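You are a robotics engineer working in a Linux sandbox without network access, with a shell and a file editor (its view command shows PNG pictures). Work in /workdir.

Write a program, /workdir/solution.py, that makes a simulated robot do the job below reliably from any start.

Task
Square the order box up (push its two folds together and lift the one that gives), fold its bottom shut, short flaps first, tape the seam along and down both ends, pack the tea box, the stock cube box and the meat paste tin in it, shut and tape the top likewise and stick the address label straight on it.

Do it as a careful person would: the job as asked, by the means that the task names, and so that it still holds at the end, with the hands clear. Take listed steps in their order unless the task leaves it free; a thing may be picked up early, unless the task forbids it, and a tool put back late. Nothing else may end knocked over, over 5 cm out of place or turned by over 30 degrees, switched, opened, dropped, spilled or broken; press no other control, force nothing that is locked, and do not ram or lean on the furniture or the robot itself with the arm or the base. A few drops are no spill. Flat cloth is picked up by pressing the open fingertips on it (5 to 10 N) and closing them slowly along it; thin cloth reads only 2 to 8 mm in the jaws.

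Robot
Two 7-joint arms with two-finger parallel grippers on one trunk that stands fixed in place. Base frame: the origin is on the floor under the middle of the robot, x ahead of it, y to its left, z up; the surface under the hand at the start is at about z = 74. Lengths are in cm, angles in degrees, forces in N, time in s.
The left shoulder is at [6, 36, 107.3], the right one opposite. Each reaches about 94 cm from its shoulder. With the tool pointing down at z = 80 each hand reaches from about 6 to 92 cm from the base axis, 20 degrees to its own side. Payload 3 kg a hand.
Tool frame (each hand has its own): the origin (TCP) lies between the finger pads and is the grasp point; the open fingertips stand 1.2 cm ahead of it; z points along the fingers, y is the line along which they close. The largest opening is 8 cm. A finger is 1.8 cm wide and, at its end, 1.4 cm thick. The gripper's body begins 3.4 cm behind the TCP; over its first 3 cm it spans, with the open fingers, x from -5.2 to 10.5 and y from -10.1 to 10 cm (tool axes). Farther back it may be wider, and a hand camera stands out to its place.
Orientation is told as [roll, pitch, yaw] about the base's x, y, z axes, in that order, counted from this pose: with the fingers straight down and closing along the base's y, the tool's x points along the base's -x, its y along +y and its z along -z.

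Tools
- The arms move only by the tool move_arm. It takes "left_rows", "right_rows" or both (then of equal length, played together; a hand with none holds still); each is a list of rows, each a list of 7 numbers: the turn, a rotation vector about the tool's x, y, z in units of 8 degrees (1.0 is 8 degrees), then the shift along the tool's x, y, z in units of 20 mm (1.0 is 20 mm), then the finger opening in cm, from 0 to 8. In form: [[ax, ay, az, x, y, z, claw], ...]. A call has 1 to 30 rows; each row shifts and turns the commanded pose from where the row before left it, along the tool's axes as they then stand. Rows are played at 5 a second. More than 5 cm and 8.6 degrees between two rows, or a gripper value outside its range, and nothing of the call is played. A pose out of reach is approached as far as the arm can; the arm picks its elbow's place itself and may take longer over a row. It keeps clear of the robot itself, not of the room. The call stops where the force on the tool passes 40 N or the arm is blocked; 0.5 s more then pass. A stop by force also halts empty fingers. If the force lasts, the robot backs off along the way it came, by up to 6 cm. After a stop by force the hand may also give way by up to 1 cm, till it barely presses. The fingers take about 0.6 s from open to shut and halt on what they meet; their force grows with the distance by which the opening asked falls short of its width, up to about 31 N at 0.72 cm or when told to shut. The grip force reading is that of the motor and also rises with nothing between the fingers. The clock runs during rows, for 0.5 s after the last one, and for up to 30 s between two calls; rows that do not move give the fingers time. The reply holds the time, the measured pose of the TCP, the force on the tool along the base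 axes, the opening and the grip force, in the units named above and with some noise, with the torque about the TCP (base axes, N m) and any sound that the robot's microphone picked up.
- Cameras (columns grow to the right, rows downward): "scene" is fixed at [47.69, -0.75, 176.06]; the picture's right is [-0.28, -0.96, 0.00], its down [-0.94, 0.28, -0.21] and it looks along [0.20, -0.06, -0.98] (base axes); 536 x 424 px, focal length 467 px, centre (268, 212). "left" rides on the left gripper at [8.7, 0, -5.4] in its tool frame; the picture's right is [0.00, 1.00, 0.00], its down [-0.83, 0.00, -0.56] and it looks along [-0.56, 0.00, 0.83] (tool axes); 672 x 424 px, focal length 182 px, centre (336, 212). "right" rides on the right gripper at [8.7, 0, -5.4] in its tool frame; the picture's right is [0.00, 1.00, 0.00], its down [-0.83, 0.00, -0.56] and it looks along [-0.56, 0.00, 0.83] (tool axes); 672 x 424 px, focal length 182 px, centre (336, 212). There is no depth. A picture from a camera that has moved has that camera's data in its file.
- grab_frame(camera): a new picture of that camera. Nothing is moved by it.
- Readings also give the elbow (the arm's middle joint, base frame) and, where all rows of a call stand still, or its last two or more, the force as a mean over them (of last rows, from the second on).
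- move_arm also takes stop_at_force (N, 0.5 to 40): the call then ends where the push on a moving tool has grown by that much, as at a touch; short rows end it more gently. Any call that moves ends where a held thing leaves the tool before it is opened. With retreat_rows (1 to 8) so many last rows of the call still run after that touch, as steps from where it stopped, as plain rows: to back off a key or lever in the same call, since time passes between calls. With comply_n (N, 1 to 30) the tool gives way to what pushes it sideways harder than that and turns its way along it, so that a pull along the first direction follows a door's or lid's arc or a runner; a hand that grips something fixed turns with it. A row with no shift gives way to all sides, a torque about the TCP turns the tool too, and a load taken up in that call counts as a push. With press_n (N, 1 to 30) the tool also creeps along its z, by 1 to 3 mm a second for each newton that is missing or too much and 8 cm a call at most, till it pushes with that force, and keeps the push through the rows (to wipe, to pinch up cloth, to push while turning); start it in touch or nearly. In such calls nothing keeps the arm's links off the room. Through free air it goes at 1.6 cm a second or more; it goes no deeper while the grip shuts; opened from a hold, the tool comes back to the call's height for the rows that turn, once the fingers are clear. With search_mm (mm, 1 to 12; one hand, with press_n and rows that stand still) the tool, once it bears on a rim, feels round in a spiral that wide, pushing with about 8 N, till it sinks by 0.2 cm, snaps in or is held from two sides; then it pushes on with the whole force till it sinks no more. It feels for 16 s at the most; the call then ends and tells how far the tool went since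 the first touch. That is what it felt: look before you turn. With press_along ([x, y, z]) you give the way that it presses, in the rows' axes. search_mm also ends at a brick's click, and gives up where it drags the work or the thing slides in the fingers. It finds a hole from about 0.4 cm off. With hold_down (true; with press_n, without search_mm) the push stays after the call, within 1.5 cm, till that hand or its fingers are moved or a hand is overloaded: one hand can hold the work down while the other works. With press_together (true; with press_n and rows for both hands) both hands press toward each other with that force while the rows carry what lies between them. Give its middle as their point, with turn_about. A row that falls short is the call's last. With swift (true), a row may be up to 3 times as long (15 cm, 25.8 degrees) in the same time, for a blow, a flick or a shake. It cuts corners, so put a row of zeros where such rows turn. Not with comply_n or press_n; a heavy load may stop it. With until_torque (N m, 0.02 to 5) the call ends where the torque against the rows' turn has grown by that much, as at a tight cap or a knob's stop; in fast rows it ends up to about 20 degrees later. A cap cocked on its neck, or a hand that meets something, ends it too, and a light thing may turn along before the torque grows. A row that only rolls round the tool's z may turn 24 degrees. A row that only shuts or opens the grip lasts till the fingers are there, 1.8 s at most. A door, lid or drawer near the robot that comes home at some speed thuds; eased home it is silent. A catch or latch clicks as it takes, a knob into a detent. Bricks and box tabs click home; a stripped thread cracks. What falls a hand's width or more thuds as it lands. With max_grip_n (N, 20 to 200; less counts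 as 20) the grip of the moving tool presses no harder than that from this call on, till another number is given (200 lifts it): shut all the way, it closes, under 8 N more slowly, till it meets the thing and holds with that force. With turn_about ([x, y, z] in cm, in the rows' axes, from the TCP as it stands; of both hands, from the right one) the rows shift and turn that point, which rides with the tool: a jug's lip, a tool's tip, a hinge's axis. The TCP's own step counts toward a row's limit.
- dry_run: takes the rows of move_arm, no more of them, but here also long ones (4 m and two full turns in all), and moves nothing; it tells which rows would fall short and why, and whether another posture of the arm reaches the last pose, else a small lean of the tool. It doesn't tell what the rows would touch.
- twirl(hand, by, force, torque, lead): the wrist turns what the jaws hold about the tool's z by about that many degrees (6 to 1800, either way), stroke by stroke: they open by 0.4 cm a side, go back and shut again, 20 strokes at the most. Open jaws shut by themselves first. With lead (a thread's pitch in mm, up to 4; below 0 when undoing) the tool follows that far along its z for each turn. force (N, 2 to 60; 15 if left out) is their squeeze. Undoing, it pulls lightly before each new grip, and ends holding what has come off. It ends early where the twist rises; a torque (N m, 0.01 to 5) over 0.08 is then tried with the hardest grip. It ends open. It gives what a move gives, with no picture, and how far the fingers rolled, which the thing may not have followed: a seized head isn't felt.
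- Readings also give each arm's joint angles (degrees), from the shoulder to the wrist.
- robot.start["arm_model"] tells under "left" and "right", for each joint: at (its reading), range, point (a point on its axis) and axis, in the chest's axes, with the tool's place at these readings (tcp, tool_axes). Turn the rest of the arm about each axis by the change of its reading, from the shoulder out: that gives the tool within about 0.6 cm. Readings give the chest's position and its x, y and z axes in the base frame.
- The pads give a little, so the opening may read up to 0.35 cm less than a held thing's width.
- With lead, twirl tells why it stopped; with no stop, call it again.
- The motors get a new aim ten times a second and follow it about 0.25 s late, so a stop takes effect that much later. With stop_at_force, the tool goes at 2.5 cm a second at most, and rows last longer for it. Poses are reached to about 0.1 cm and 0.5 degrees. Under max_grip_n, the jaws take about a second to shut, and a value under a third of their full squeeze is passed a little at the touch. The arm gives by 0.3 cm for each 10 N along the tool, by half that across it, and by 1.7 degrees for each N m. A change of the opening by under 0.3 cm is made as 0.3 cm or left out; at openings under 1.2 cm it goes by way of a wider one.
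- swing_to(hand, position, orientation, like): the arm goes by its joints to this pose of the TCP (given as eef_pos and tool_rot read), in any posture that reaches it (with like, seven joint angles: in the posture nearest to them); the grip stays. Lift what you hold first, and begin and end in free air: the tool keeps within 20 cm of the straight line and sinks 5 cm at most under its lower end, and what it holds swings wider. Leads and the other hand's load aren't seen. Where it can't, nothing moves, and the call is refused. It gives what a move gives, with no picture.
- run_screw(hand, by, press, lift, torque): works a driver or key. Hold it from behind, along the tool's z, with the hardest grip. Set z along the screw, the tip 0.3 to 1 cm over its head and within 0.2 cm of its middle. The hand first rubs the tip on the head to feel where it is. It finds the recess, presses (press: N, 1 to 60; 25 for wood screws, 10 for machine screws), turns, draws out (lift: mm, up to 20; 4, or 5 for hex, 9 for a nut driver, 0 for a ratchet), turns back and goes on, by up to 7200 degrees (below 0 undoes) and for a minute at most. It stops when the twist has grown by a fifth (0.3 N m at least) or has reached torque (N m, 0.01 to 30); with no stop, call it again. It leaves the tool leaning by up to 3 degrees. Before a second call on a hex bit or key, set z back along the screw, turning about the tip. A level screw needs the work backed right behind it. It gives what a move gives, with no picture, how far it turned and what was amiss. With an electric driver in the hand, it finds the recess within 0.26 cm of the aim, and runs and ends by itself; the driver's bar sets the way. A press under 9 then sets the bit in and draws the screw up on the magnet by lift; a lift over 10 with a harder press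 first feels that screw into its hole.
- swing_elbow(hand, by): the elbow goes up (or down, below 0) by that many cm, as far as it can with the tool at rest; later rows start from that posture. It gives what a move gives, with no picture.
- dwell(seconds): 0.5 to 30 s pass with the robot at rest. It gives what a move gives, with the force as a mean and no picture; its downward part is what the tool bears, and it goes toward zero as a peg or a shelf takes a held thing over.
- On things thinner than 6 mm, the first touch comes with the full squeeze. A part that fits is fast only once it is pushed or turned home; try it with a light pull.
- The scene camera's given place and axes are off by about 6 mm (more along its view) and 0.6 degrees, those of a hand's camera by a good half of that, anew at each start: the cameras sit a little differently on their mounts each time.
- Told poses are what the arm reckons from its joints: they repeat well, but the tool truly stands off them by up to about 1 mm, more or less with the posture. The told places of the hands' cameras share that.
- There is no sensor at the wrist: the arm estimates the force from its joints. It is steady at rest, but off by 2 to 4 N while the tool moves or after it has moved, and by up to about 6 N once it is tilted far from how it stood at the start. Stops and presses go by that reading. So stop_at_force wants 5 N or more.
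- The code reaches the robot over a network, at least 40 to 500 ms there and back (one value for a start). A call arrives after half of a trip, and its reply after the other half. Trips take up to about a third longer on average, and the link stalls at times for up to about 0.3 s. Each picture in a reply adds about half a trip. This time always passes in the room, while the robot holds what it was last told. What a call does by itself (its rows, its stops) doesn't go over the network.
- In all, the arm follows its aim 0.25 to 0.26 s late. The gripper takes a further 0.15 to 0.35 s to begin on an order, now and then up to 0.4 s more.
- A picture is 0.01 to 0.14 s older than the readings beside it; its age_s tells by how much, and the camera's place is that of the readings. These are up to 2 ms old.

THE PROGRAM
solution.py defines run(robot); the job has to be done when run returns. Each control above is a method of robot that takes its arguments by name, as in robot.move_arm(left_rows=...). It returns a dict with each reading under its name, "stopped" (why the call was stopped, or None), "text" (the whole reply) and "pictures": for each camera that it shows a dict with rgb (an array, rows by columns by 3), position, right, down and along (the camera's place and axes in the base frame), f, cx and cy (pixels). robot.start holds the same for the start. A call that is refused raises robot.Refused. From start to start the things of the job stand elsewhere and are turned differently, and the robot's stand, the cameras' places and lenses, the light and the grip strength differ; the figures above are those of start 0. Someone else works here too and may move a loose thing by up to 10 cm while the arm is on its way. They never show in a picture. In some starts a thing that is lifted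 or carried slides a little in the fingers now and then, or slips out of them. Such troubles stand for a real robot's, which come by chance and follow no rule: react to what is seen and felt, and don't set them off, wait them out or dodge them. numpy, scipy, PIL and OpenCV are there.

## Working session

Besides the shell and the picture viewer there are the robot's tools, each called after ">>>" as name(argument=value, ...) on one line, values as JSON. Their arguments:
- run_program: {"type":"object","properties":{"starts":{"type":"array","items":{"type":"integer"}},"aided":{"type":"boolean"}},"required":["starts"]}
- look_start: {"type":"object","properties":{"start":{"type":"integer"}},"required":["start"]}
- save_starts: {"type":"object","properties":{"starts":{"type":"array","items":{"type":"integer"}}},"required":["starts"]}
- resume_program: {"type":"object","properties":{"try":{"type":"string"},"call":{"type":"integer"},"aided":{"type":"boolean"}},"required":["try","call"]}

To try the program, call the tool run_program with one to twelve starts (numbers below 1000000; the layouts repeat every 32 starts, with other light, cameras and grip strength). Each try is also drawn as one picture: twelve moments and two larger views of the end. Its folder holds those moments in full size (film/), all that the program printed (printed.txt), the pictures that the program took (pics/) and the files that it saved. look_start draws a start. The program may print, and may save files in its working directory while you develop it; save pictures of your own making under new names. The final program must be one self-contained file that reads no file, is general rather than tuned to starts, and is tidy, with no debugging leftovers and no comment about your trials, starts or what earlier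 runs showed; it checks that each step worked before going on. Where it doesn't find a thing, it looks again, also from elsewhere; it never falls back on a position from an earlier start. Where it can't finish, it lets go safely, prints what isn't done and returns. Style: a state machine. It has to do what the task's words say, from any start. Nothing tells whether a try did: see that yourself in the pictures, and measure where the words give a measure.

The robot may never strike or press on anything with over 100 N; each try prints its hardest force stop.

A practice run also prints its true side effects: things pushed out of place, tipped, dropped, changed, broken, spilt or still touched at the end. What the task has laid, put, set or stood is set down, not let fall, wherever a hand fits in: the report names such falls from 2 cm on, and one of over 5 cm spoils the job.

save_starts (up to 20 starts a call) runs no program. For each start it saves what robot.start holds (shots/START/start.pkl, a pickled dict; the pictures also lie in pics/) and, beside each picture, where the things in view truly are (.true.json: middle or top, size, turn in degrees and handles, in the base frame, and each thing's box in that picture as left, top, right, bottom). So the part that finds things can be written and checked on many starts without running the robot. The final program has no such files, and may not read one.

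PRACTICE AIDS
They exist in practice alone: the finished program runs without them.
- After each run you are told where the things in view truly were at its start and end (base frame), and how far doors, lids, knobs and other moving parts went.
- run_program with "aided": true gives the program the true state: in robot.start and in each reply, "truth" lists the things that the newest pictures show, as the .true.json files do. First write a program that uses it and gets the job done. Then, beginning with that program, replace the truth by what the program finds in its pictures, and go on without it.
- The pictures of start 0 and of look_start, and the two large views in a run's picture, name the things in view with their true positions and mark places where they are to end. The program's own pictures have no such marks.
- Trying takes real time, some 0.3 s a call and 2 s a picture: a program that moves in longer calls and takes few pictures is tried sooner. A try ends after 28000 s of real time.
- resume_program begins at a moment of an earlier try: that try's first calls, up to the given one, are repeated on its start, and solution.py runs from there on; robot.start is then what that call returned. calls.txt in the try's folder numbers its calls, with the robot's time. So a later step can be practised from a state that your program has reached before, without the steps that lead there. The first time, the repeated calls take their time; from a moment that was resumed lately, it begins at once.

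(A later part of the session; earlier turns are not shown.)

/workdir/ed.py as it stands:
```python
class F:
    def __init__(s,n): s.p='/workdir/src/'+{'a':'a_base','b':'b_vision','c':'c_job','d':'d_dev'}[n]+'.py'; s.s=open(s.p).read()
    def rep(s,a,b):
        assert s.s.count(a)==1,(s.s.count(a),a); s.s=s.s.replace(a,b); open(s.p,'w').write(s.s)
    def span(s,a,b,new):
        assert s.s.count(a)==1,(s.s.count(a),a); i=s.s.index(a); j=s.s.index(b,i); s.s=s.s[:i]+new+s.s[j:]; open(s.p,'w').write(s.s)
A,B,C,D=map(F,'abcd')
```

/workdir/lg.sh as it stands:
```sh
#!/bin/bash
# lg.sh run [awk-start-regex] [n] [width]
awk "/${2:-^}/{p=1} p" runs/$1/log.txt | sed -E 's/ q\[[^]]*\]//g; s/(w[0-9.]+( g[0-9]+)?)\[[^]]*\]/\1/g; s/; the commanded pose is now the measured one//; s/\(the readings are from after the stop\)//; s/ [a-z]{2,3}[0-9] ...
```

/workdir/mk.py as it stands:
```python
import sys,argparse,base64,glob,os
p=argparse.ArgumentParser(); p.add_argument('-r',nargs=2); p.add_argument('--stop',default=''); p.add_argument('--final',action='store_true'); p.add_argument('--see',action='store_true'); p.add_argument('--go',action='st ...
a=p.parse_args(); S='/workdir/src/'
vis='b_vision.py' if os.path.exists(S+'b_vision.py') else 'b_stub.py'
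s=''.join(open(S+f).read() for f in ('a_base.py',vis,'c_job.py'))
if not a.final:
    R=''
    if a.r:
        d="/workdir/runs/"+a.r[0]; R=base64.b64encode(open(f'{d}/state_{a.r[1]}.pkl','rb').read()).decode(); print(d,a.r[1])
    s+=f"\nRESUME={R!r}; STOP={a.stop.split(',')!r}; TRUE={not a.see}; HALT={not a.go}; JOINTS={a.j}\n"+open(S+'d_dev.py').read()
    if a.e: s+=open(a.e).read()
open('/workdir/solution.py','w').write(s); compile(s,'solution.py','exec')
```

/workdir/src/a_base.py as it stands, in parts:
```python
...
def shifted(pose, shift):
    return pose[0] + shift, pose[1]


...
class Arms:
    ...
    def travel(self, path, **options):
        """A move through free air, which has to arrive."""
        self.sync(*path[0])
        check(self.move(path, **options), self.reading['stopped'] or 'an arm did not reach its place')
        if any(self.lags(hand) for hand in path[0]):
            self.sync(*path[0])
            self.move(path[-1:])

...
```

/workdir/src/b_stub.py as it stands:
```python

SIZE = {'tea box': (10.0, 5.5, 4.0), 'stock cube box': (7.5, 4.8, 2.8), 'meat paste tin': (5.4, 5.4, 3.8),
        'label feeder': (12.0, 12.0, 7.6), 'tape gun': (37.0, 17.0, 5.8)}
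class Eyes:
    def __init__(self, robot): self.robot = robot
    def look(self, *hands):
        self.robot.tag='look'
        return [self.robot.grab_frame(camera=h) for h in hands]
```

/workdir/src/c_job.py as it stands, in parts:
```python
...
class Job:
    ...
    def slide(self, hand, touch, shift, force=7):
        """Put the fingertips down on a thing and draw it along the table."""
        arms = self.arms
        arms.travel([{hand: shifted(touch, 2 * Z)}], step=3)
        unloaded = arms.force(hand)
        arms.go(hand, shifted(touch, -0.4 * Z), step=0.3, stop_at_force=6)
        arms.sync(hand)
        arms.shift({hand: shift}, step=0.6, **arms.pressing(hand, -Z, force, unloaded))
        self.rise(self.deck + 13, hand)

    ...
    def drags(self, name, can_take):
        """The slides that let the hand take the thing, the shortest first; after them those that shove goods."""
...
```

```bash
cd /workdir; ./lg.sh 105_start143 "" 400 150 | grep -E -A1 "^==|THING|SETBACK|INBOX|SHORT|TOUCH" | grep -v -E "^--|things" | head -90
```

```text
== pack call 196 t350
197 t354 l[49.0,14.1,38.9] F[2,0,0] w8.01 r[49.0,-29.9,38.9] F[-1,0,0] w8.01  
   THING p2 stock cube box [84.8,-28.7,24.6] [0.0,0.86] err[-0.1,0.0,-6.4] ([84.7, -28.7, 75.4], -149.0, 0)
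203 t360 l[41.7,57.9,40.2] F[0,-1,0] w8.01  
SETBACK stopped in row 7 (right hand): the arm was blocked (forearm on something outside)
207 t369 l[41.7,58.0,40.2] F[2,0,0] w8.01  the right forearm leant on something, up to 8 N
== pack call 209 t372
210 t376 l[49.0,14.3,39.0] F[0,0,0] w8.01 r[49.0,-29.8,39.1] F[-1,0,-1] w8.01  
   INBOX p6 stock cube box False [15.2,-26.1,1.4] yaw 15 tilt 0
215 t385 r[56.8,-1.4,27.0] F[0,0,-1] w8.01  
   INBOX p7 stock cube box False [15.2,-26.1,1.4] yaw 15 tilt 0
217 t390 l[49.0,14.0,38.9] F[1,0,0] w8.01 r[49.0,-29.8,39.0] F[0,2,-2] w8.01  
   THING p8 stock cube box [85.0,-28.7,26.7] [0.0,0.94][0.0,0.6] err[-0.2,0.1,-4.3] ([84.7, -28.7, 75.4], -149.0, 0)
220 t394 l[42.3,58.1,40.0] F[3,0,-1] w8.01  
225 t406 r[79.4,-31.7,3.0] F[-1,-1,-1] w8.01 TOUCH 
226 t410 r[67.5,-31.8,2.8] F[3,-2,4] w8.01  
== pack call 227 t412
228 t416 l[49.0,14.1,39.1] F[1,2,2] w8.01 r[49.0,-29.8,39.0] F[0,-2,-2] w8.01  
   INBOX p12 stock cube box False [4.2,-23.0,1.4] yaw 14 tilt 0
233 t422 r[56.8,-1.2,27.0] F[1,-1,0] w8.01  
   INBOX p13 stock cube box False [4.2,-23.0,1.4] yaw 14 tilt 0
235 t425 l[49.0,14.2,39.0] F[1,0,0] w8.01 r[49.2,-29.9,39.0] F[0,0,-2] w8.01  
   THING p14 stock cube box None [0.44,0.54][0.0,0.62]  ([73.2, -28.8, 75.4], -150.0, 0)
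238 t428 l[56.0,26.2,38.0] F[2,0,0] w8.01 r[55.9,-41.7,38.1] F[0,-1,-1] w8.01  
   THING p16 stock cube box [73.2,-29.0,32.4] [0.0,0.93][0.0,0.61] err[0.1,0.1,2.4] ([73.2, -28.8, 75.4], -150.0, 0)
241 t432 r[75.1,-28.0,22.0] F[0,0,0] w8.01  
   THING p18 stock cube box [73.4,-28.8,29.8] [0.72] err[-0.2,0.1,-0.2] ([73.2, -28.8, 75.4], -150.0, 0)
245 t437 r[75.4,-27.6,6.2] F[0,0,-1] w7.20  
   INBOX p19 stock cube box True [-3.8,-0.3,2.1] yaw -90 tilt 0
== pack call 257 t467
258 t471 l[49.1,14.1,39.0] F[1,0,1] w8.01 r[49.0,-29.7,39.1] F[0,1,-2] w7.98  
   THING p22 meat paste tin [67.8,-32.5,-0.0] [0.0,1.0] err[-0.1,-0.0,-0.0] ([67.7, -32.5, 75.9], 179.0, 0)
264 t476 r[67.2,-32.7,23.5] F[0,0,-2] w7.98  
   THING p24 meat paste tin [67.7,-32.6,0.0] [0.9] err[-0.0,0.1,0.0] ([67.7, -32.5, 75.9], 179.0, 0)
268 t479 r[67.1,-32.8,7.4] F[-1,-1,-1] w7.98  
   INBOX p25 meat paste tin True [1.4,5.3,2.5] yaw 69 tilt 5
== pack call 280 t509
281 t513 l[49.0,14.0,39.0] F[2,1,1] w8.01 r[49.0,-30.0,39.1] F[1,0,-1] w7.95  
   THING p28 tea box [89.3,21.0,13.0] [1.0,0.0] err[-0.1,-0.0,-0.0] ([89.2, 20.9, 76.0], -167.0, 0)
287 t518 r[42.0,-57.9,40.1] F[-1,-1,-2] w7.95  
291 t527 l[82.4,18.6,3.6] F[2,1,3] w8.01 TOUCH 
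292 t532 l[72.4,12.4,3.6] F[4,2,7] w8.01  
== pack call 293 t533
294 t537 l[49.1,14.0,38.9] F[2,1,1] w8.01 r[49.0,-30.0,39.0] F[-2,0,-2] w7.95  
   INBOX p32 tea box False [22.0,17.0,2.0] yaw -3 tilt 0
299 t542 l[61.5,-16.5,27.0] F[2,1,0] w8.01  
   INBOX p33 tea box False [22.0,17.0,2.0] yaw -3 tilt 0
301 t545 l[48.8,14.2,38.8] F[2,0,1] w8.01 r[49.0,-29.8,39.0] F[0,-1,0] w7.95  
   THING p34 tea box [79.5,14.7,13.0] [1.0,0.0][0.76,0.0] err[-0.2,0.0,0.0] ([79.3, 14.7, 76.0], -167.0, 0)
304 t549 l[79.0,14.7,23.7] F[2,0,-2] w8.01  
   THING p36 tea box [79.4,14.7,13.1] [1.0] err[-0.1,0.0,0.1] ([79.3, 14.7, 76.0], -167.0, 0)
308 t553 l[78.9,14.7,7.8] F[1,0,0] w8.01  
   INBOX p37 tea box True [1.8,-3.1,2.6] yaw 90 tilt 5
== fold_short_flaps call 320 t581
END ([65.5, -16.2, 79.2], -164.0, 90)
```

```bash
cd /workdir; python mk.py --go --see -j; grep -c "if True:" solution.py; sed -n 1,22p runs/105_start143/log.txt | cut -c1-300; grep -E "^22[0-6] " runs/105_start143/log.txt | cut -c1-200; ls runs/105_start143/film
```

```text
0
== pack call 196 t350
197 t354 l[49.0,14.1,38.9] F[2,0,0] w8.01[-0.2,-20.3,-0.2] q[-25,-35,49,138,25,49,9] r[49.0,-29.9,38.9] F[-1,0,0] w8.01[0.3,-20.0,0.1] q[6,-33,3,148,-2,45,9]  
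   things tea[1.0,0.0]err[-0.2,-0.0,-0.2] stock[0.0,0.86]err[-0.1,0.0,-6.0] meat[0.0,1.0]err[0.0,-0.0,0.0] tape[0.98,1.0]err[0.1,-0.1,-0.1] label[0.97,0.76]err[-0.1,0.5,-89.9]
   BOX p0 open -> open[62.8,-7.9,16.0] [0.73,0.9] err[0.1,-0.0,0.5] bbf90 fbf90 lbf90 lw88 rbf92 ([65.2, -16.1, 79.2], -165.0, 90)
200 t356 l[49.1,14.2,39.0] F[1,-1,0] w8.01[-0.1,-19.7,-0.1] q[-25,-35,49,138,24,50,9] r[49.0,-29.9,39.0] F[-1,0,-2] w8.01[-0.1,-20.2,-0.2] q[6,-33,3,148,-2,45,10]  
   THING p2 stock cube box [84.8,-28.7,24.6] [0.0,0.86] err[-0.1,0.0,-6.4] ([84.7, -28.7, 75.4], -149.0, 0)
203 t360 l[41.7,57.9,40.2] F[0,-1,0] w8.01[0.1,-0.2,0.4] q[-39,-25,7,134,3,71,-34]  
204 t364 r[75.8,-28.3,24.5] F[0,-1,-1] w8.01[14.3,-0.2,-115.5] q[39,30,-36,99,13,44,116]  
205 swing right [39, 30, -36, 99, 13, 44, 116]
206 t368 r[78.7,-27.8,6.9] F[-1,1,-1] w8.01[14.2,0.2,-115.4] q[32,52,-29,91,26,32,111] stopped in row 7 (right hand): the arm was blocked (forearm on something outside); the commanded pose is now the measured one the right forearm leant on something, up to 19 N
SETBACK stopped in row 7 (right hand): the arm was blocked (forearm on something outside); the commanded pose is now the measured one
207 t369 l[41.7,58.0,40.2] F[2,0,0] w8.01[0.3,-0.2,0.4] q[-39,-25,7,134,3,71,-34]  the right forearm leant on something, up to 8 N
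208 t370 r[78.7,-27.8,6.9] F[-1,1,-1] w8.01[14.2,0.2,-115.5] q[32,52,-29,91,26,32,111]  the right forearm leant on something, up to 7 N
209 t372 l[41.7,58.0,40.2] F[0,0,0] w8.01[0.3,-0.2,0.4] q[-39,-25,7,134,3,71,-34] r[78.7,-27.8,25.5] F[-1,0,0] w8.01[14.0,0.1,-115.4] q[38,36,-37,90,17,49,114]  the right forearm leant on something, up to 7 N
== pack call 209 t372
210 t376 l[49.0,14.3,39.0] F[0,0,0] w8.01[0.0,-19.8,0.2] q[-24,-34,48,138,23,49,11] r[49.0,-29.8,39.1] F[-1,0,-1] w8.01[0.2,-19.9,-0.3] q[48,-39,-34,146,-34,53,34]  
   things tea[1.0,0.0]err[-0.2,-0.0,-0.1] stock[0.0,0.87]err[-0.1,0.0,-5.5] meat[0.0,1.0]err[0.0,0.0,-0.0] tape[0.98,1.0]err[0.1,-0.0,-0.2] label[0.98,0.73]err[-0.0,0.4,-89.8]
   BOX p4 open -> open[62.9,-7.8,16.0] [0.75,0.89] err[0.1,-0.1,0.8] bbf90 fbf90 lbf90 lw88 rbf92 ([65.4, -16.1, 79.2], -165.0, 90)
213 t381 r[62.0,-4.9,26.9] F[-2,0,-2] w8.01[-0.2,0.1,106.1] q[65,24,-40,102,18,60,-88]  
   INBOX p6 stock cube box False [15.2,-26.1,1.4] yaw 15 tilt 0
215 t385 r[56.8,-1.4,27.0] F[0,0,-1] w8.01[0.2,-0.1,106.0] q[-4,19,42,108,-15,58,-62]  
   INBOX p7 stock cube box False [15.2,-26.1,1.4] yaw 15 tilt 0
220 t394 l[42.3,58.1,40.0] F[3,0,-1] w8.01[0.3,-0.4,-0.5] q[-38,-24,6,134,2,70,-34]  
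221 t398 r[76.2,-31.9,24.6] F[-1,-2,-1] w8.01[-13.8,-0.3,125.0] q[-16,28,20,98,-2,44,-122]  
222 swing right [-16, 28, 20, 99, -2, 44, -122]
223 t401 r[79.5,-31.9,6.2] F[-4,-2,20] w7.98[-13.2,0.2,125.0] q[-11,50,15,89,-8,31,-121]  
224 t402 r[79.6,-31.9,5.9] F[-2,0,-2] w8.01[-12.7,0.4,125.0] q[-10,51,15,89,-8,31,-120] stopped in row 1 (right hand): the force on the tool passed its limit at 42 N (the readings are from after the s
225 t406 r[79.4,-31.7,3.0] F[-1,-1,-1] w8.01[-14.8,0.0,125.0] q[-11,54,16,89,-8,27,-121] TOUCH 
226 t410 r[67.5,-31.8,2.8] F[3,-2,4] w8.01[-15.5,0.2,125.0] q[-16,40,18,119,-10,10,-119]  
00_348s.png
01_368s.png
02_389s.png
03_410s.png
04_432s.png
05_457s.png
06_457s.png
07_481s.png
08_507s.png
09_537s.png
10_570s.png
11_581s.png
```

View /workdir/runs/105_start143/film.png

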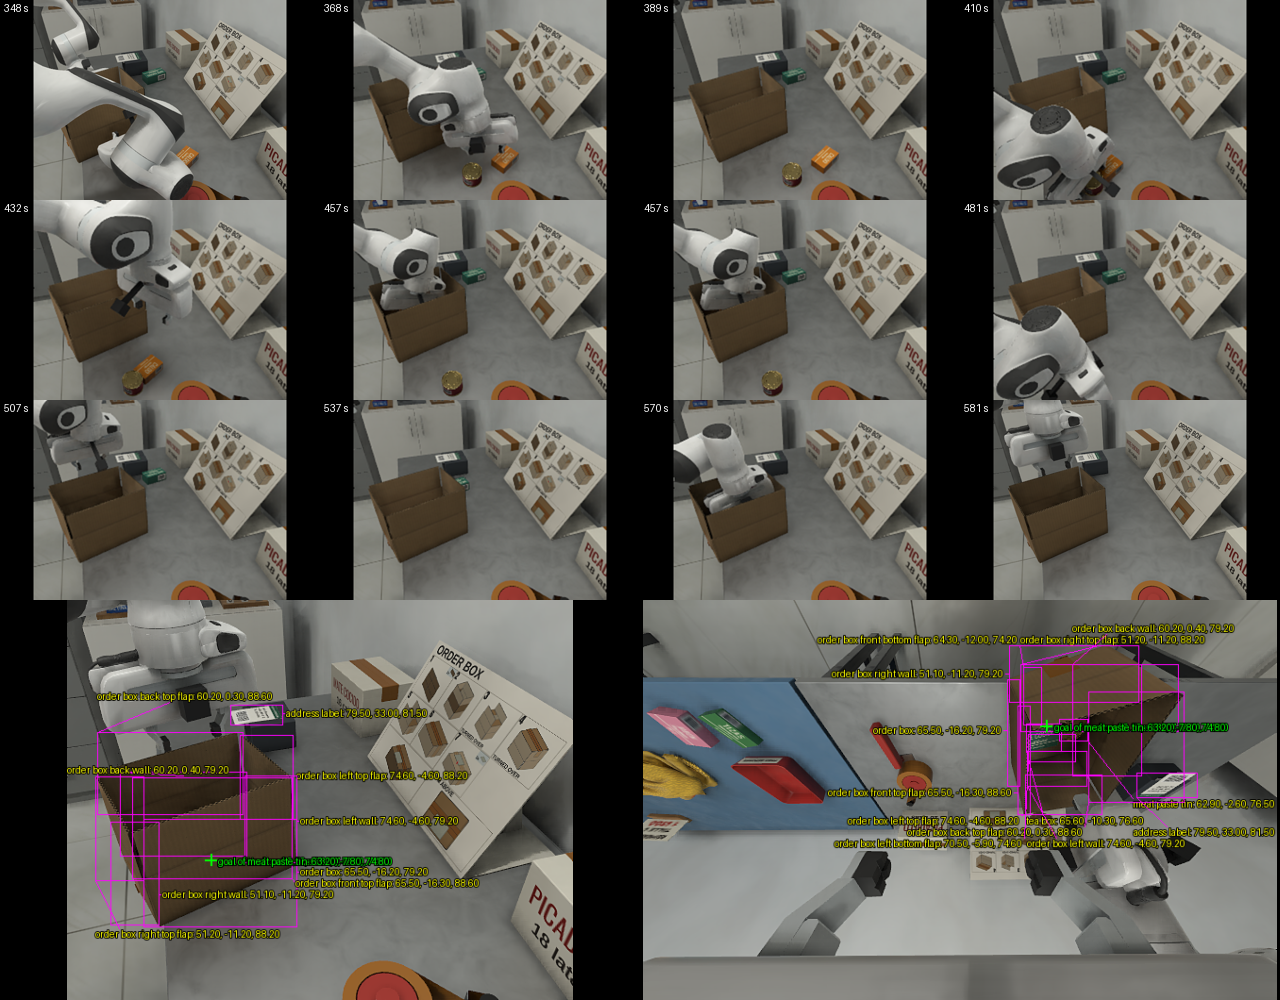

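```bash
cd /workdir; cat > t.py <<'E'
from ed import *
C.rep("arms.travel([{hand: shifted(touch, 2 * Z)}], step=3)","arms.travel([{hand: shifted(touch, 5 * Z)}], step=3)")
E
python t.py; python mk.py --go --see -j; awk 'length>120' src/a_base.py src/b_vision.py src/c_job.py | wc -l
```

```text
0
```

>>> run_program(starts=[152,153,154,155,156,157,158,159,175,176,162,163], aided=true)

```text
start 152: the program ran to its end; ended at 913 s after 531 calls; force stops 0; side effects: none; picture: runs/106_start152/film.png
truly, at the start (base frame, cm): order box middle [60.3, 5.6, 74.2], turned -78.0 degrees; tea box middle [53.5, 31.2, 76.0], turned 177.0 degrees; order box inside top [56.0, 4.7, 82.8], turned -78.0 degrees; stock cube box middle [59.9, -29.7, 75.4], turned -154.0 degrees; meat paste tin middle [50.8, -31.9, 75.9], turned -87.0 degrees; address label middle [67.9, 33.8, 81.5], turned -73.0 degrees; order box back bottom flap middle [54.5, -13.0, 75.2], turned to 0.0 degrees (shut 90.0, open 0.0); order box back wall middle [63.7, -11.1, 75.2], turned to 178.0 degrees (shut 90.0, open 0.0); label feeder middle [70.4, 34.5, 77.7], turned -73.0 degrees; order box front bottom flap middle [51.1, 3.7, 74.2], turned to 0.0 degrees (shut 90.0, open 0.0); order box left bottom flap middle [50.8, 7.2, 74.9], turned to 0.0 degrees (shut 90.0, open 0.0); order box back top flap middle [72.9, -9.2, 75.2], turned to 0.0 degrees (shut 90.0, open 0.0); order box left wall middle [59.6, 9.0, 74.9], turned to 2.0 degrees (shut 90.0, open 0.0); order box left top flap middle [68.4, 10.8, 74.9], turned to 0.0 degrees (shut 90.0, open 0.0); order box front top flap middle [69.5, 7.4, 74.2], turned to 0.0 degrees (shut 90.0, open 0.0); red tape gun middle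 [70.0, -49.1, 76.9], turned 26.0 degrees
truly, at the end (base frame, cm): order box middle [61.3, -14.0, 79.2], turned 175.0 degrees; address label middle [62.7, -1.2, 84.5], turned -95.0 degrees; order box front top flap middle [61.6, -9.7, 84.3], turned to 90.1 degrees (shut 90.0, open 0.0); order box back top flap middle [61.7, -1.0, 84.3], turned to 90.3 degrees (shut 90.0, open 0.0); order box right top flap middle [53.8, -4.6, 83.8], turned to 91.6 degrees (shut 90.0, open 0.0); order box back wall middle [62.0, 3.3, 79.2], turned to 92.3 degrees (shut 90.0, open 0.0); order box right wall middle [49.5, -4.4, 79.2], turned to 87.7 degrees (shut 90.0, open 0.0); order box left top flap middle [69.5, -6.2, 83.8], turned to 91.2 degrees (shut 90.0, open 0.0); label feeder middle [70.4, 34.5, 77.7], turned -73.0 degrees
truly, parts that move: order box back bottom flap turns from 90 (shut) to 0 (open) degrees: 0 at the start, -1.5 to 90.4 on the way, 90 at the end; order box back wall turns from 90 (shut) to 0 (open) degrees: 178 at the start, 47.3 to 178 on the way, 92.3 at the end; order box front bottom flap turns from 90 (shut) to 0 (open) degrees: 0 at the start, -1.5 to 90.3 on the way, 90 at the end; order box left bottom flap turns from 90 (shut) to 0 (open) degrees: 0 at the start, 0 to 154.2 on the way, 89.7 at the end; order box back top flap turns from 90 (shut) to 0 (open) degrees: 0 at the start, -0.8 to 90.3 on the way, 90.3 at the end; order box left wall turns from 90 (shut) to 0 (open) degrees: 2 at the start, 2 to 132.7 on the way, 87.7 at the end; order box left top flap turns from 90 (shut) to 0 (open) degrees: 0 at the start, 0 to 159.2 on the way, 91.2 at the end; order box front top flap turns from 90 (shut) to 0 (open) degrees: 0 at the start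, -0.9 to 90.3 on the way, 90.1 at the end
pack: stopped in row 5 (right hand): the held thing left the tool; the commanded pose is now the measured one
pack: stopped in row 11 (left hand): the held thing left the tool; the commanded pose is now the measured one
tape: the tape gun has slid down in the jaws
The order is packed, taped and labelled.

start 153: the program ran to its end; ended at 1026 s after 538 calls; force stops 0; side effects: none; picture: runs/106_start153/film.png
truly, at the start (base frame, cm): tea box middle [66.8, 11.3, 76.0], turned 17.0 degrees; order box inside top [59.0, -5.5, 82.8], turned -90.0 degrees; stock cube box middle [72.1, -38.8, 75.4], turned 161.0 degrees; meat paste tin middle [54.5, -42.5, 75.9], turned -90.0 degrees; address label middle [69.5, 23.0, 81.5], turned -90.0 degrees; label feeder middle [72.1, 23.0, 77.7], turned -90.0 degrees; order box left wall middle [63.5, -2.0, 74.9], turned to 2.0 degrees (shut 90.0, open 0.0); order box left bottom flap middle [54.5, -2.0, 74.9], turned to 0.0 degrees (shut 90.0, open 0.0); order box left top flap middle [72.5, -2.0, 74.9], turned to 0.0 degrees (shut 90.0, open 0.0); order box front bottom flap middle [54.1, -5.5, 74.2], turned to 0.0 degrees (shut 90.0, open 0.0); order box front top flap middle [72.9, -5.5, 74.2], turned to 0.0 degrees (shut 90.0, open 0.0); order box back bottom flap middle [54.1, -22.5, 75.2], turned to 0.0 degrees (shut 90.0, open 0.0); order box right bottom flap middle [54.5, -26.0, 74.5], turned to -0.0 degrees (shut 90.0, open 0.0); order box back wall middle [63.5, -22.5, 75.2], turned to 178.0 degrees (shut 90.0, open 0.0); order box right wall middle [63.5, -26.0, 74.5], turned to 2.0 degrees (shut 90.0, open 0.0); order box back top flap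 middle [72.9, -22.5, 75.2], turned to 0.0 degrees (shut 90.0, open 0.0)
truly, at the end (base frame, cm): order box middle [59.3, -15.8, 79.2], turned 171.0 degrees; address label middle [61.6, -2.7, 84.5], turned -100.0 degrees; order box front top flap middle [59.9, -11.5, 84.3], turned to 90.1 degrees (shut 90.0, open 0.0); order box back top flap middle [60.6, -2.8, 84.3], turned to 90.3 degrees (shut 90.0, open 0.0); order box right top flap middle [52.5, -5.8, 83.8], turned to 91.8 degrees (shut 90.0, open 0.0); order box back wall middle [61.2, 1.5, 79.2], turned to 92.2 degrees (shut 90.0, open 0.0); order box right wall middle [48.2, -5.3, 79.2], turned to 87.8 degrees (shut 90.0, open 0.0); order box left top flap middle [68.0, -8.4, 83.7], turned to 92.6 degrees (shut 90.0, open 0.0); label feeder middle [72.1, 23.0, 77.7], turned -90.0 degrees
truly, parts that move: order box left wall turns from 90 (shut) to 0 (open) degrees: 2 at the start, 2 to 132.7 on the way, 87.8 at the end; order box left bottom flap turns from 90 (shut) to 0 (open) degrees: 0 at the start, 0 to 156.3 on the way, 89.7 at the end; order box left top flap turns from 90 (shut) to 0 (open) degrees: 0 at the start, 0 to 160.1 on the way, 92.6 at the end; order box front bottom flap turns from 90 (shut) to 0 (open) degrees: 0 at the start, -0.1 to 90.4 on the way, 90 at the end; order box front top flap turns from 90 (shut) to 0 (open) degrees: 0 at the start, -0.9 to 90.3 on the way, 90.1 at the end; order box back bottom flap turns from 90 (shut) to 0 (open) degrees: 0 at the start, 0 to 90.4 on the way, 90 at the end; order box right bottom flap turns from 90 (shut) to 0 (open) degrees: -0 at the start, -0 to 164.8 on the way, 89.7 at the end; order box back wall turns from 90 (shut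) to 0 (open) degrees: 178 at the start, 47.3 to 178 on the way, 92.2 at the end
tape: the tape gun has slid down in the jaws
tape: the box had to be slid back to its place
The order is packed, taped and labelled.

start 154: the program ran to its end; ended at 900 s after 479 calls; force stops 0; side effects: none; picture: runs/106_start154/film.png
truly, at the start (base frame, cm): order box middle [63.5, 4.5, 74.2], turned -90.0 degrees; tea box middle [56.4, 26.5, 76.0], turned -145.0 degrees; order box inside top [59.0, 4.5, 82.8], turned -90.0 degrees; stock cube box middle [66.0, -31.5, 75.4], turned -4.0 degrees; meat paste tin middle [56.0, -29.0, 75.9], turned -40.0 degrees; address label middle [69.5, 33.0, 81.5], turned -90.0 degrees; order box back wall middle [63.5, -12.5, 75.2], turned to 178.0 degrees (shut 90.0, open 0.0); order box right wall middle [63.5, -16.0, 74.5], turned to 2.0 degrees (shut 90.0, open 0.0); label feeder middle [72.1, 33.0, 77.7], turned -90.0 degrees; order box back bottom flap middle [54.1, -12.5, 75.2], turned to 0.0 degrees (shut 90.0, open 0.0); order box right bottom flap middle [54.5, -16.0, 74.5], turned to -0.0 degrees (shut 90.0, open 0.0); order box back top flap middle [72.9, -12.5, 75.2], turned to 0.0 degrees (shut 90.0, open 0.0); order box right top flap middle [72.5, -16.0, 74.5], turned to -0.0 degrees (shut 90.0, open 0.0); order box left bottom flap middle [54.5, 8.0, 74.9], turned to 0.0 degrees (shut 90.0, open 0.0); order box left wall middle [63.5, 8.0, 74.9], turned to 2.0 degrees (shut 90.0, open 0.0); order box front bottom flap middle [54.1, 4.5, 74.2], turned to 0.0 degrees (shut 90.0, open 0.0)
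truly, at the end (base frame, cm): order box middle [60.0, -16.8, 79.2], turned 168.0 degrees; address label middle [63.4, -4.0, 84.5], turned -103.0 degrees; order box front top flap middle [60.9, -12.6, 84.3], turned to 90.1 degrees (shut 90.0, open 0.0); order box right top flap middle [54.0, -6.5, 83.9], turned to 90.0 degrees (shut 90.0, open 0.0); order box back top flap middle [62.4, -4.0, 84.3], turned to 90.2 degrees (shut 90.0, open 0.0); order box right wall middle [49.7, -5.7, 79.2], turned to 88.8 degrees (shut 90.0, open 0.0); order box back wall middle [63.3, 0.2, 79.2], turned to 91.2 degrees (shut 90.0, open 0.0); red tape gun middle [66.9, -45.3, 76.9], turned 9.0 degrees
truly, parts that move: order box back wall turns from 90 (shut) to 0 (open) degrees: 178 at the start, 47.7 to 178 on the way, 91.2 at the end; order box right wall turns from 90 (shut) to 0 (open) degrees: 2 at the start, 2 to 132.3 on the way, 88.8 at the end; order box back bottom flap turns from 90 (shut) to 0 (open) degrees: 0 at the start, 0 to 90.4 on the way, 90 at the end; order box right bottom flap turns from 90 (shut) to 0 (open) degrees: -0 at the start, -0 to 165.9 on the way, 89.7 at the end; order box back top flap turns from 90 (shut) to 0 (open) degrees: 0 at the start, 0 to 90.3 on the way, 90.2 at the end; order box right top flap turns from 90 (shut) to 0 (open) degrees: -0 at the start, -0 to 137.3 on the way, 90 at the end; order box left bottom flap turns from 90 (shut) to 0 (open) degrees: 0 at the start, 0 to 155.6 on the way, 89.7 at the end; order box left wall turns from 90 (shut) to 0 (open) degrees: 2 at the start, 2 to 132.3 on the way, 88.8 at the end
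The order is packed, taped and labelled.

start 155: the program ran to its end; ended at 827 s after 442 calls; force stops 0; side effects: none; picture: runs/106_start155/film.png
truly, at the start (base frame, cm): order box middle [63.4, -2.1, 74.2], turned -72.0 degrees; tea box middle [70.0, 24.3, 76.0], turned -80.0 degrees; order box inside top [59.2, -3.5, 82.8], turned -72.0 degrees; stock cube box middle [81.2, -36.1, 75.4], turned -80.0 degrees; meat paste tin middle [64.6, -36.1, 75.9], turned -168.0 degrees; address label middle [83.2, 17.9, 81.5], turned -56.0 degrees; order box back bottom flap middle [59.7, -21.2, 75.2], turned to 0.0 degrees (shut 90.0, open 0.0); order box back wall middle [68.6, -18.3, 75.2], turned to 178.0 degrees (shut 90.0, open 0.0); order box front bottom flap middle [54.5, -5.0, 74.2], turned to 0.0 degrees (shut 90.0, open 0.0); order box back top flap middle [77.5, -15.4, 75.2], turned to 0.0 degrees (shut 90.0, open 0.0); order box left wall middle [62.3, 1.2, 74.9], turned to 2.0 degrees (shut 90.0, open 0.0); order box left bottom flap middle [53.8, -1.5, 74.9], turned to 0.0 degrees (shut 90.0, open 0.0); order box left top flap middle [70.9, 4.0, 74.9], turned to 0.0 degrees (shut 90.0, open 0.0); order box front top flap middle [72.3, 0.8, 74.2], turned to 0.0 degrees (shut 90.0, open 0.0); label feeder middle [85.4, 19.4, 77.7], turned -56.0 degrees; red tape gun middle [77.0, -56.1, 76.9], turned 14.0 degrees
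truly, at the end (base frame, cm): order box middle [59.1, -16.1, 79.2], turned 170.0 degrees; address label middle [61.5, -3.0, 84.5], turned -100.0 degrees; order box back top flap middle [60.7, -3.2, 84.3], turned to 90.3 degrees (shut 90.0, open 0.0); order box front top flap middle [59.8, -11.9, 84.3], turned to 90.1 degrees (shut 90.0, open 0.0); order box right top flap middle [52.5, -6.0, 83.8], turned to 91.3 degrees (shut 90.0, open 0.0); order box back wall middle [61.4, 1.1, 79.2], turned to 92.2 degrees (shut 90.0, open 0.0); order box right wall middle [48.2, -5.4, 79.2], turned to 87.8 degrees (shut 90.0, open 0.0)
truly, parts that move: order box back bottom flap turns from 90 (shut) to 0 (open) degrees: 0 at the start, 0 to 90.4 on the way, 90 at the end; order box back wall turns from 90 (shut) to 0 (open) degrees: 178 at the start, 47.4 to 178 on the way, 92.2 at the end; order box front bottom flap turns from 90 (shut) to 0 (open) degrees: 0 at the start, -0.2 to 90.4 on the way, 90 at the end; order box back top flap turns from 90 (shut) to 0 (open) degrees: 0 at the start, -0.3 to 90.3 on the way, 90.3 at the end; order box left wall turns from 90 (shut) to 0 (open) degrees: 2 at the start, 2 to 132.6 on the way, 87.7 at the end; order box left bottom flap turns from 90 (shut) to 0 (open) degrees: 0 at the start, 0 to 162.9 on the way, 89.7 at the end; order box left top flap turns from 90 (shut) to 0 (open) degrees: 0 at the start, 0 to 160.8 on the way, 92.7 at the end; order box front top flap turns from 90 (shut) to 0 (open) degrees: 0 at the start, -1.1 to 90.3 on the way, 90.1 at the end
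The order is packed, taped and labelled.

start 156: the program ran to its end; ended at 888 s after 450 calls; force stops 0; side effects: none; picture: runs/106_start156/film.png
truly, at the start (base frame, cm): order box middle [69.2, -4.0, 74.2], turned -101.0 degrees; tea box middle [61.0, 26.0, 76.0], turned -29.0 degrees; order box inside top [64.8, -3.1, 82.8], turned -101.0 degrees; stock cube box middle [71.9, -38.2, 75.4], turned -148.0 degrees; meat paste tin middle [56.9, -40.2, 75.9], turned 148.0 degrees; address label middle [78.8, 20.5, 81.5], turned -64.0 degrees; order box back bottom flap middle [56.7, -18.9, 75.2], turned to 0.0 degrees (shut 90.0, open 0.0); order box back wall middle [65.9, -20.7, 75.2], turned to 178.0 degrees (shut 90.0, open 0.0); order box left bottom flap middle [61.0, 1.2, 74.9], turned to 0.0 degrees (shut 90.0, open 0.0); order box front bottom flap middle [60.0, -2.2, 74.2], turned to 0.0 degrees (shut 90.0, open 0.0); order box left wall middle [69.8, -0.5, 74.9], turned to 2.0 degrees (shut 90.0, open 0.0); order box back top flap middle [75.1, -22.5, 75.2], turned to 0.0 degrees (shut 90.0, open 0.0); label feeder middle [81.2, 21.6, 77.7], turned -64.0 degrees; order box left top flap middle [78.7, -2.3, 74.9], turned to 0.0 degrees (shut 90.0, open 0.0); order box front top flap middle [78.4, -5.8, 74.2], turned to 0.0 degrees (shut 90.0, open 0.0)
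truly, at the end (base frame, cm): order box middle [59.3, -16.2, 79.2], turned 170.0 degrees; address label middle [62.2, -3.3, 84.5], turned -100.0 degrees; order box front top flap middle [60.0, -12.0, 84.3], turned to 90.1 degrees (shut 90.0, open 0.0); order box back top flap middle [60.9, -3.3, 84.3], turned to 90.3 degrees (shut 90.0, open 0.0); order box right top flap middle [52.7, -6.2, 83.9], turned to 90.1 degrees (shut 90.0, open 0.0); order box back wall middle [61.6, 1.0, 79.2], turned to 92.2 degrees (shut 90.0, open 0.0); order box right wall middle [48.5, -5.6, 79.2], turned to 87.8 degrees (shut 90.0, open 0.0)
truly, parts that move: order box back bottom flap turns from 90 (shut) to 0 (open) degrees: 0 at the start, 0 to 90.4 on the way, 90 at the end; order box back wall turns from 90 (shut) to 0 (open) degrees: 178 at the start, 48.1 to 178 on the way, 92.2 at the end; order box left bottom flap turns from 90 (shut) to 0 (open) degrees: 0 at the start, 0 to 158.8 on the way, 89.7 at the end; order box front bottom flap turns from 90 (shut) to 0 (open) degrees: 0 at the start, 0 to 90.4 on the way, 90 at the end; order box left wall turns from 90 (shut) to 0 (open) degrees: 2 at the start, 2 to 131.9 on the way, 87.8 at the end; order box back top flap turns from 90 (shut) to 0 (open) degrees: 0 at the start, 0 to 90.3 on the way, 90.3 at the end; order box left top flap turns from 90 (shut) to 0 (open) degrees: 0 at the start, 0 to 160.4 on the way, 93.3 at the end; order box front top flap turns from 90 (shut) to 0 (open) degrees: 0 at the start, -1.1 to 90.3 on the way, 90.1 at the end
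The order is packed, taped and labelled.

start 157: the program ran to its end; ended at 968 s after 480 calls; force stops 0; side effects: none; picture: runs/106_start157/film.png
truly, at the start (base frame, cm): order box middle [71.6, -2.2, 74.2], turned -90.0 degrees; tea box middle [58.2, 22.6, 76.0], turned 95.0 degrees; order box inside top [67.2, -2.1, 82.8], turned -90.0 degrees; stock cube box middle [73.7, -35.8, 75.4], turned -1.0 degrees; meat paste tin middle [65.4, -34.1, 75.9], turned 1.0 degrees; address label middle [68.3, 19.9, 81.5], turned -73.0 degrees; order box back bottom flap middle [62.1, -19.1, 75.2], turned to 0.0 degrees (shut 90.0, open 0.0); order box back wall middle [71.5, -19.1, 75.2], turned to 178.0 degrees (shut 90.0, open 0.0); label feeder middle [70.8, 20.6, 77.7], turned -73.0 degrees; order box left bottom flap middle [62.6, 1.4, 74.9], turned to 0.0 degrees (shut 90.0, open 0.0); order box front bottom flap middle [62.2, -2.1, 74.2], turned to 0.0 degrees (shut 90.0, open 0.0); order box back top flap middle [80.9, -19.2, 75.2], turned to 0.0 degrees (shut 90.0, open 0.0); order box left wall middle [71.6, 1.4, 74.9], turned to 2.0 degrees (shut 90.0, open 0.0); red tape gun middle [77.9, -53.4, 76.9], turned 9.0 degrees; order box left top flap middle [80.6, 1.3, 74.9], turned to 0.0 degrees (shut 90.0, open 0.0); order box front top flap middle [81.0, -2.2, 74.2], turned to 0.0 degrees (shut 90.0, open 0.0)
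truly, at the end (base frame, cm): order box middle [58.3, -18.0, 79.2], turned 174.0 degrees; address label middle [60.0, -5.2, 84.5], turned -98.0 degrees; order box back top flap middle [59.0, -5.0, 84.3], turned to 90.3 degrees (shut 90.0, open 0.0); order box front top flap middle [58.7, -13.7, 84.3], turned to 90.2 degrees (shut 90.0, open 0.0); order box right top flap middle [51.1, -8.4, 83.9], turned to 90.0 degrees (shut 90.0, open 0.0); order box back wall middle [59.5, -0.7, 79.2], turned to 92.2 degrees (shut 90.0, open 0.0); order box right wall middle [46.7, -8.1, 79.2], turned to 87.8 degrees (shut 90.0, open 0.0); order box left top flap middle [66.7, -10.3, 83.7], turned to 93.4 degrees (shut 90.0, open 0.0); label feeder middle [70.8, 20.6, 77.7], turned -73.0 degrees
truly, parts that move: order box back bottom flap turns from 90 (shut) to 0 (open) degrees: 0 at the start, -0.2 to 90.4 on the way, 90 at the end; order box back wall turns from 90 (shut) to 0 (open) degrees: 178 at the start, 48.3 to 178 on the way, 92.2 at the end; order box left bottom flap turns from 90 (shut) to 0 (open) degrees: 0 at the start, 0 to 158.7 on the way, 89.7 at the end; order box front bottom flap turns from 90 (shut) to 0 (open) degrees: 0 at the start, -0.2 to 90.4 on the way, 90 at the end; order box back top flap turns from 90 (shut) to 0 (open) degrees: 0 at the start, 0 to 90.3 on the way, 90.3 at the end; order box left wall turns from 90 (shut) to 0 (open) degrees: 2 at the start, 2 to 131.7 on the way, 87.8 at the end; order box left top flap turns from 90 (shut) to 0 (open) degrees: 0 at the start, 0 to 160.4 on the way, 93.4 at the end; order box front top flap turns from 90 (shut) to 0 (open) degrees: 0 at the start, -0.7 to 90.4 on the way, 90.2 at the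 end
The order is packed, taped and labelled.

start 158: the program ran to its end; ended at 805 s after 462 calls; force stops 0; side effects: none; picture: runs/106_start158/film.png
truly, at the start (base frame, cm): order box middle [62.5, -0.8, 74.2], turned -104.0 degrees; tea box middle [55.6, 32.8, 76.0], turned 21.0 degrees; order box inside top [58.2, 0.3, 82.8], turned -104.0 degrees; stock cube box middle [71.8, -34.0, 75.4], turned 7.0 degrees; meat paste tin middle [51.4, -36.0, 75.9], turned -71.0 degrees; address label middle [78.8, 19.9, 81.5], turned -76.0 degrees; label feeder middle [81.3, 20.6, 77.7], turned -76.0 degrees; order box back wall middle [58.4, -17.2, 75.2], turned to 178.0 degrees (shut 90.0, open 0.0); order box back top flap middle [67.5, -19.5, 75.2], turned to 0.0 degrees (shut 90.0, open 0.0); order box back bottom flap middle [49.3, -15.0, 75.2], turned to 0.0 degrees (shut 90.0, open 0.0); order box left bottom flap middle [54.6, 4.8, 74.9], turned to 0.0 degrees (shut 90.0, open 0.0); order box left wall middle [63.3, 2.7, 74.9], turned to 2.0 degrees (shut 90.0, open 0.0); order box left top flap middle [72.1, 0.5, 74.9], turned to 0.0 degrees (shut 90.0, open 0.0); order box front bottom flap middle [53.4, 1.5, 74.2], turned to 0.0 degrees (shut 90.0, open 0.0); order box front top flap middle [71.6, -3.0, 74.2], turned to 0.0 degrees (shut 90.0, open 0.0); red tape gun middle [62.4, -50.6, 76.9], turned 11.0 degrees
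truly, at the end (base frame, cm): order box middle [61.2, -16.3, 79.2], turned 166.0 degrees; address label middle [64.6, -3.8, 84.5], turned -104.0 degrees; order box right top flap middle [55.4, -5.8, 83.9], turned to 90.1 degrees (shut 90.0, open 0.0); order box front top flap middle [62.2, -12.1, 84.3], turned to 90.2 degrees (shut 90.0, open 0.0); order box back top flap middle [63.7, -3.5, 84.3], turned to 90.3 degrees (shut 90.0, open 0.0); order box right wall middle [51.1, -4.9, 79.2], turned to 87.8 degrees (shut 90.0, open 0.0); order box back wall middle [64.8, 0.7, 79.2], turned to 92.2 degrees (shut 90.0, open 0.0); order box left top flap middle [70.6, -9.9, 83.7], turned to 93.1 degrees (shut 90.0, open 0.0); red tape gun middle [62.7, -50.6, 76.9], turned 10.0 degrees
truly, parts that move: order box back wall turns from 90 (shut) to 0 (open) degrees: 178 at the start, 47.2 to 178 on the way, 92.2 at the end; order box back top flap turns from 90 (shut) to 0 (open) degrees: 0 at the start, 0 to 90.3 on the way, 90.3 at the end; order box back bottom flap turns from 90 (shut) to 0 (open) degrees: 0 at the start, 0 to 90.3 on the way, 90 at the end; order box left bottom flap turns from 90 (shut) to 0 (open) degrees: 0 at the start, 0 to 160.9 on the way, 89.7 at the end; order box left wall turns from 90 (shut) to 0 (open) degrees: 2 at the start, 2 to 132.8 on the way, 87.8 at the end; order box left top flap turns from 90 (shut) to 0 (open) degrees: 0 at the start, 0 to 161.6 on the way, 93.1 at the end; order box front bottom flap turns from 90 (shut) to 0 (open) degrees: 0 at the start, 0 to 90.3 on the way, 90 at the end; order box front top flap turns from 90 (shut) to 0 (open) degrees: 0 at the start, -1.1 to 90.3 on the way, 90.2 at the end
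pack: the tea box slipped from the jaws
The order is packed, taped and labelled.

start 159: the program ran to its end; ended at 1230 s after 662 calls; force stops 0; side effects: none; picture: runs/106_start159/film.png
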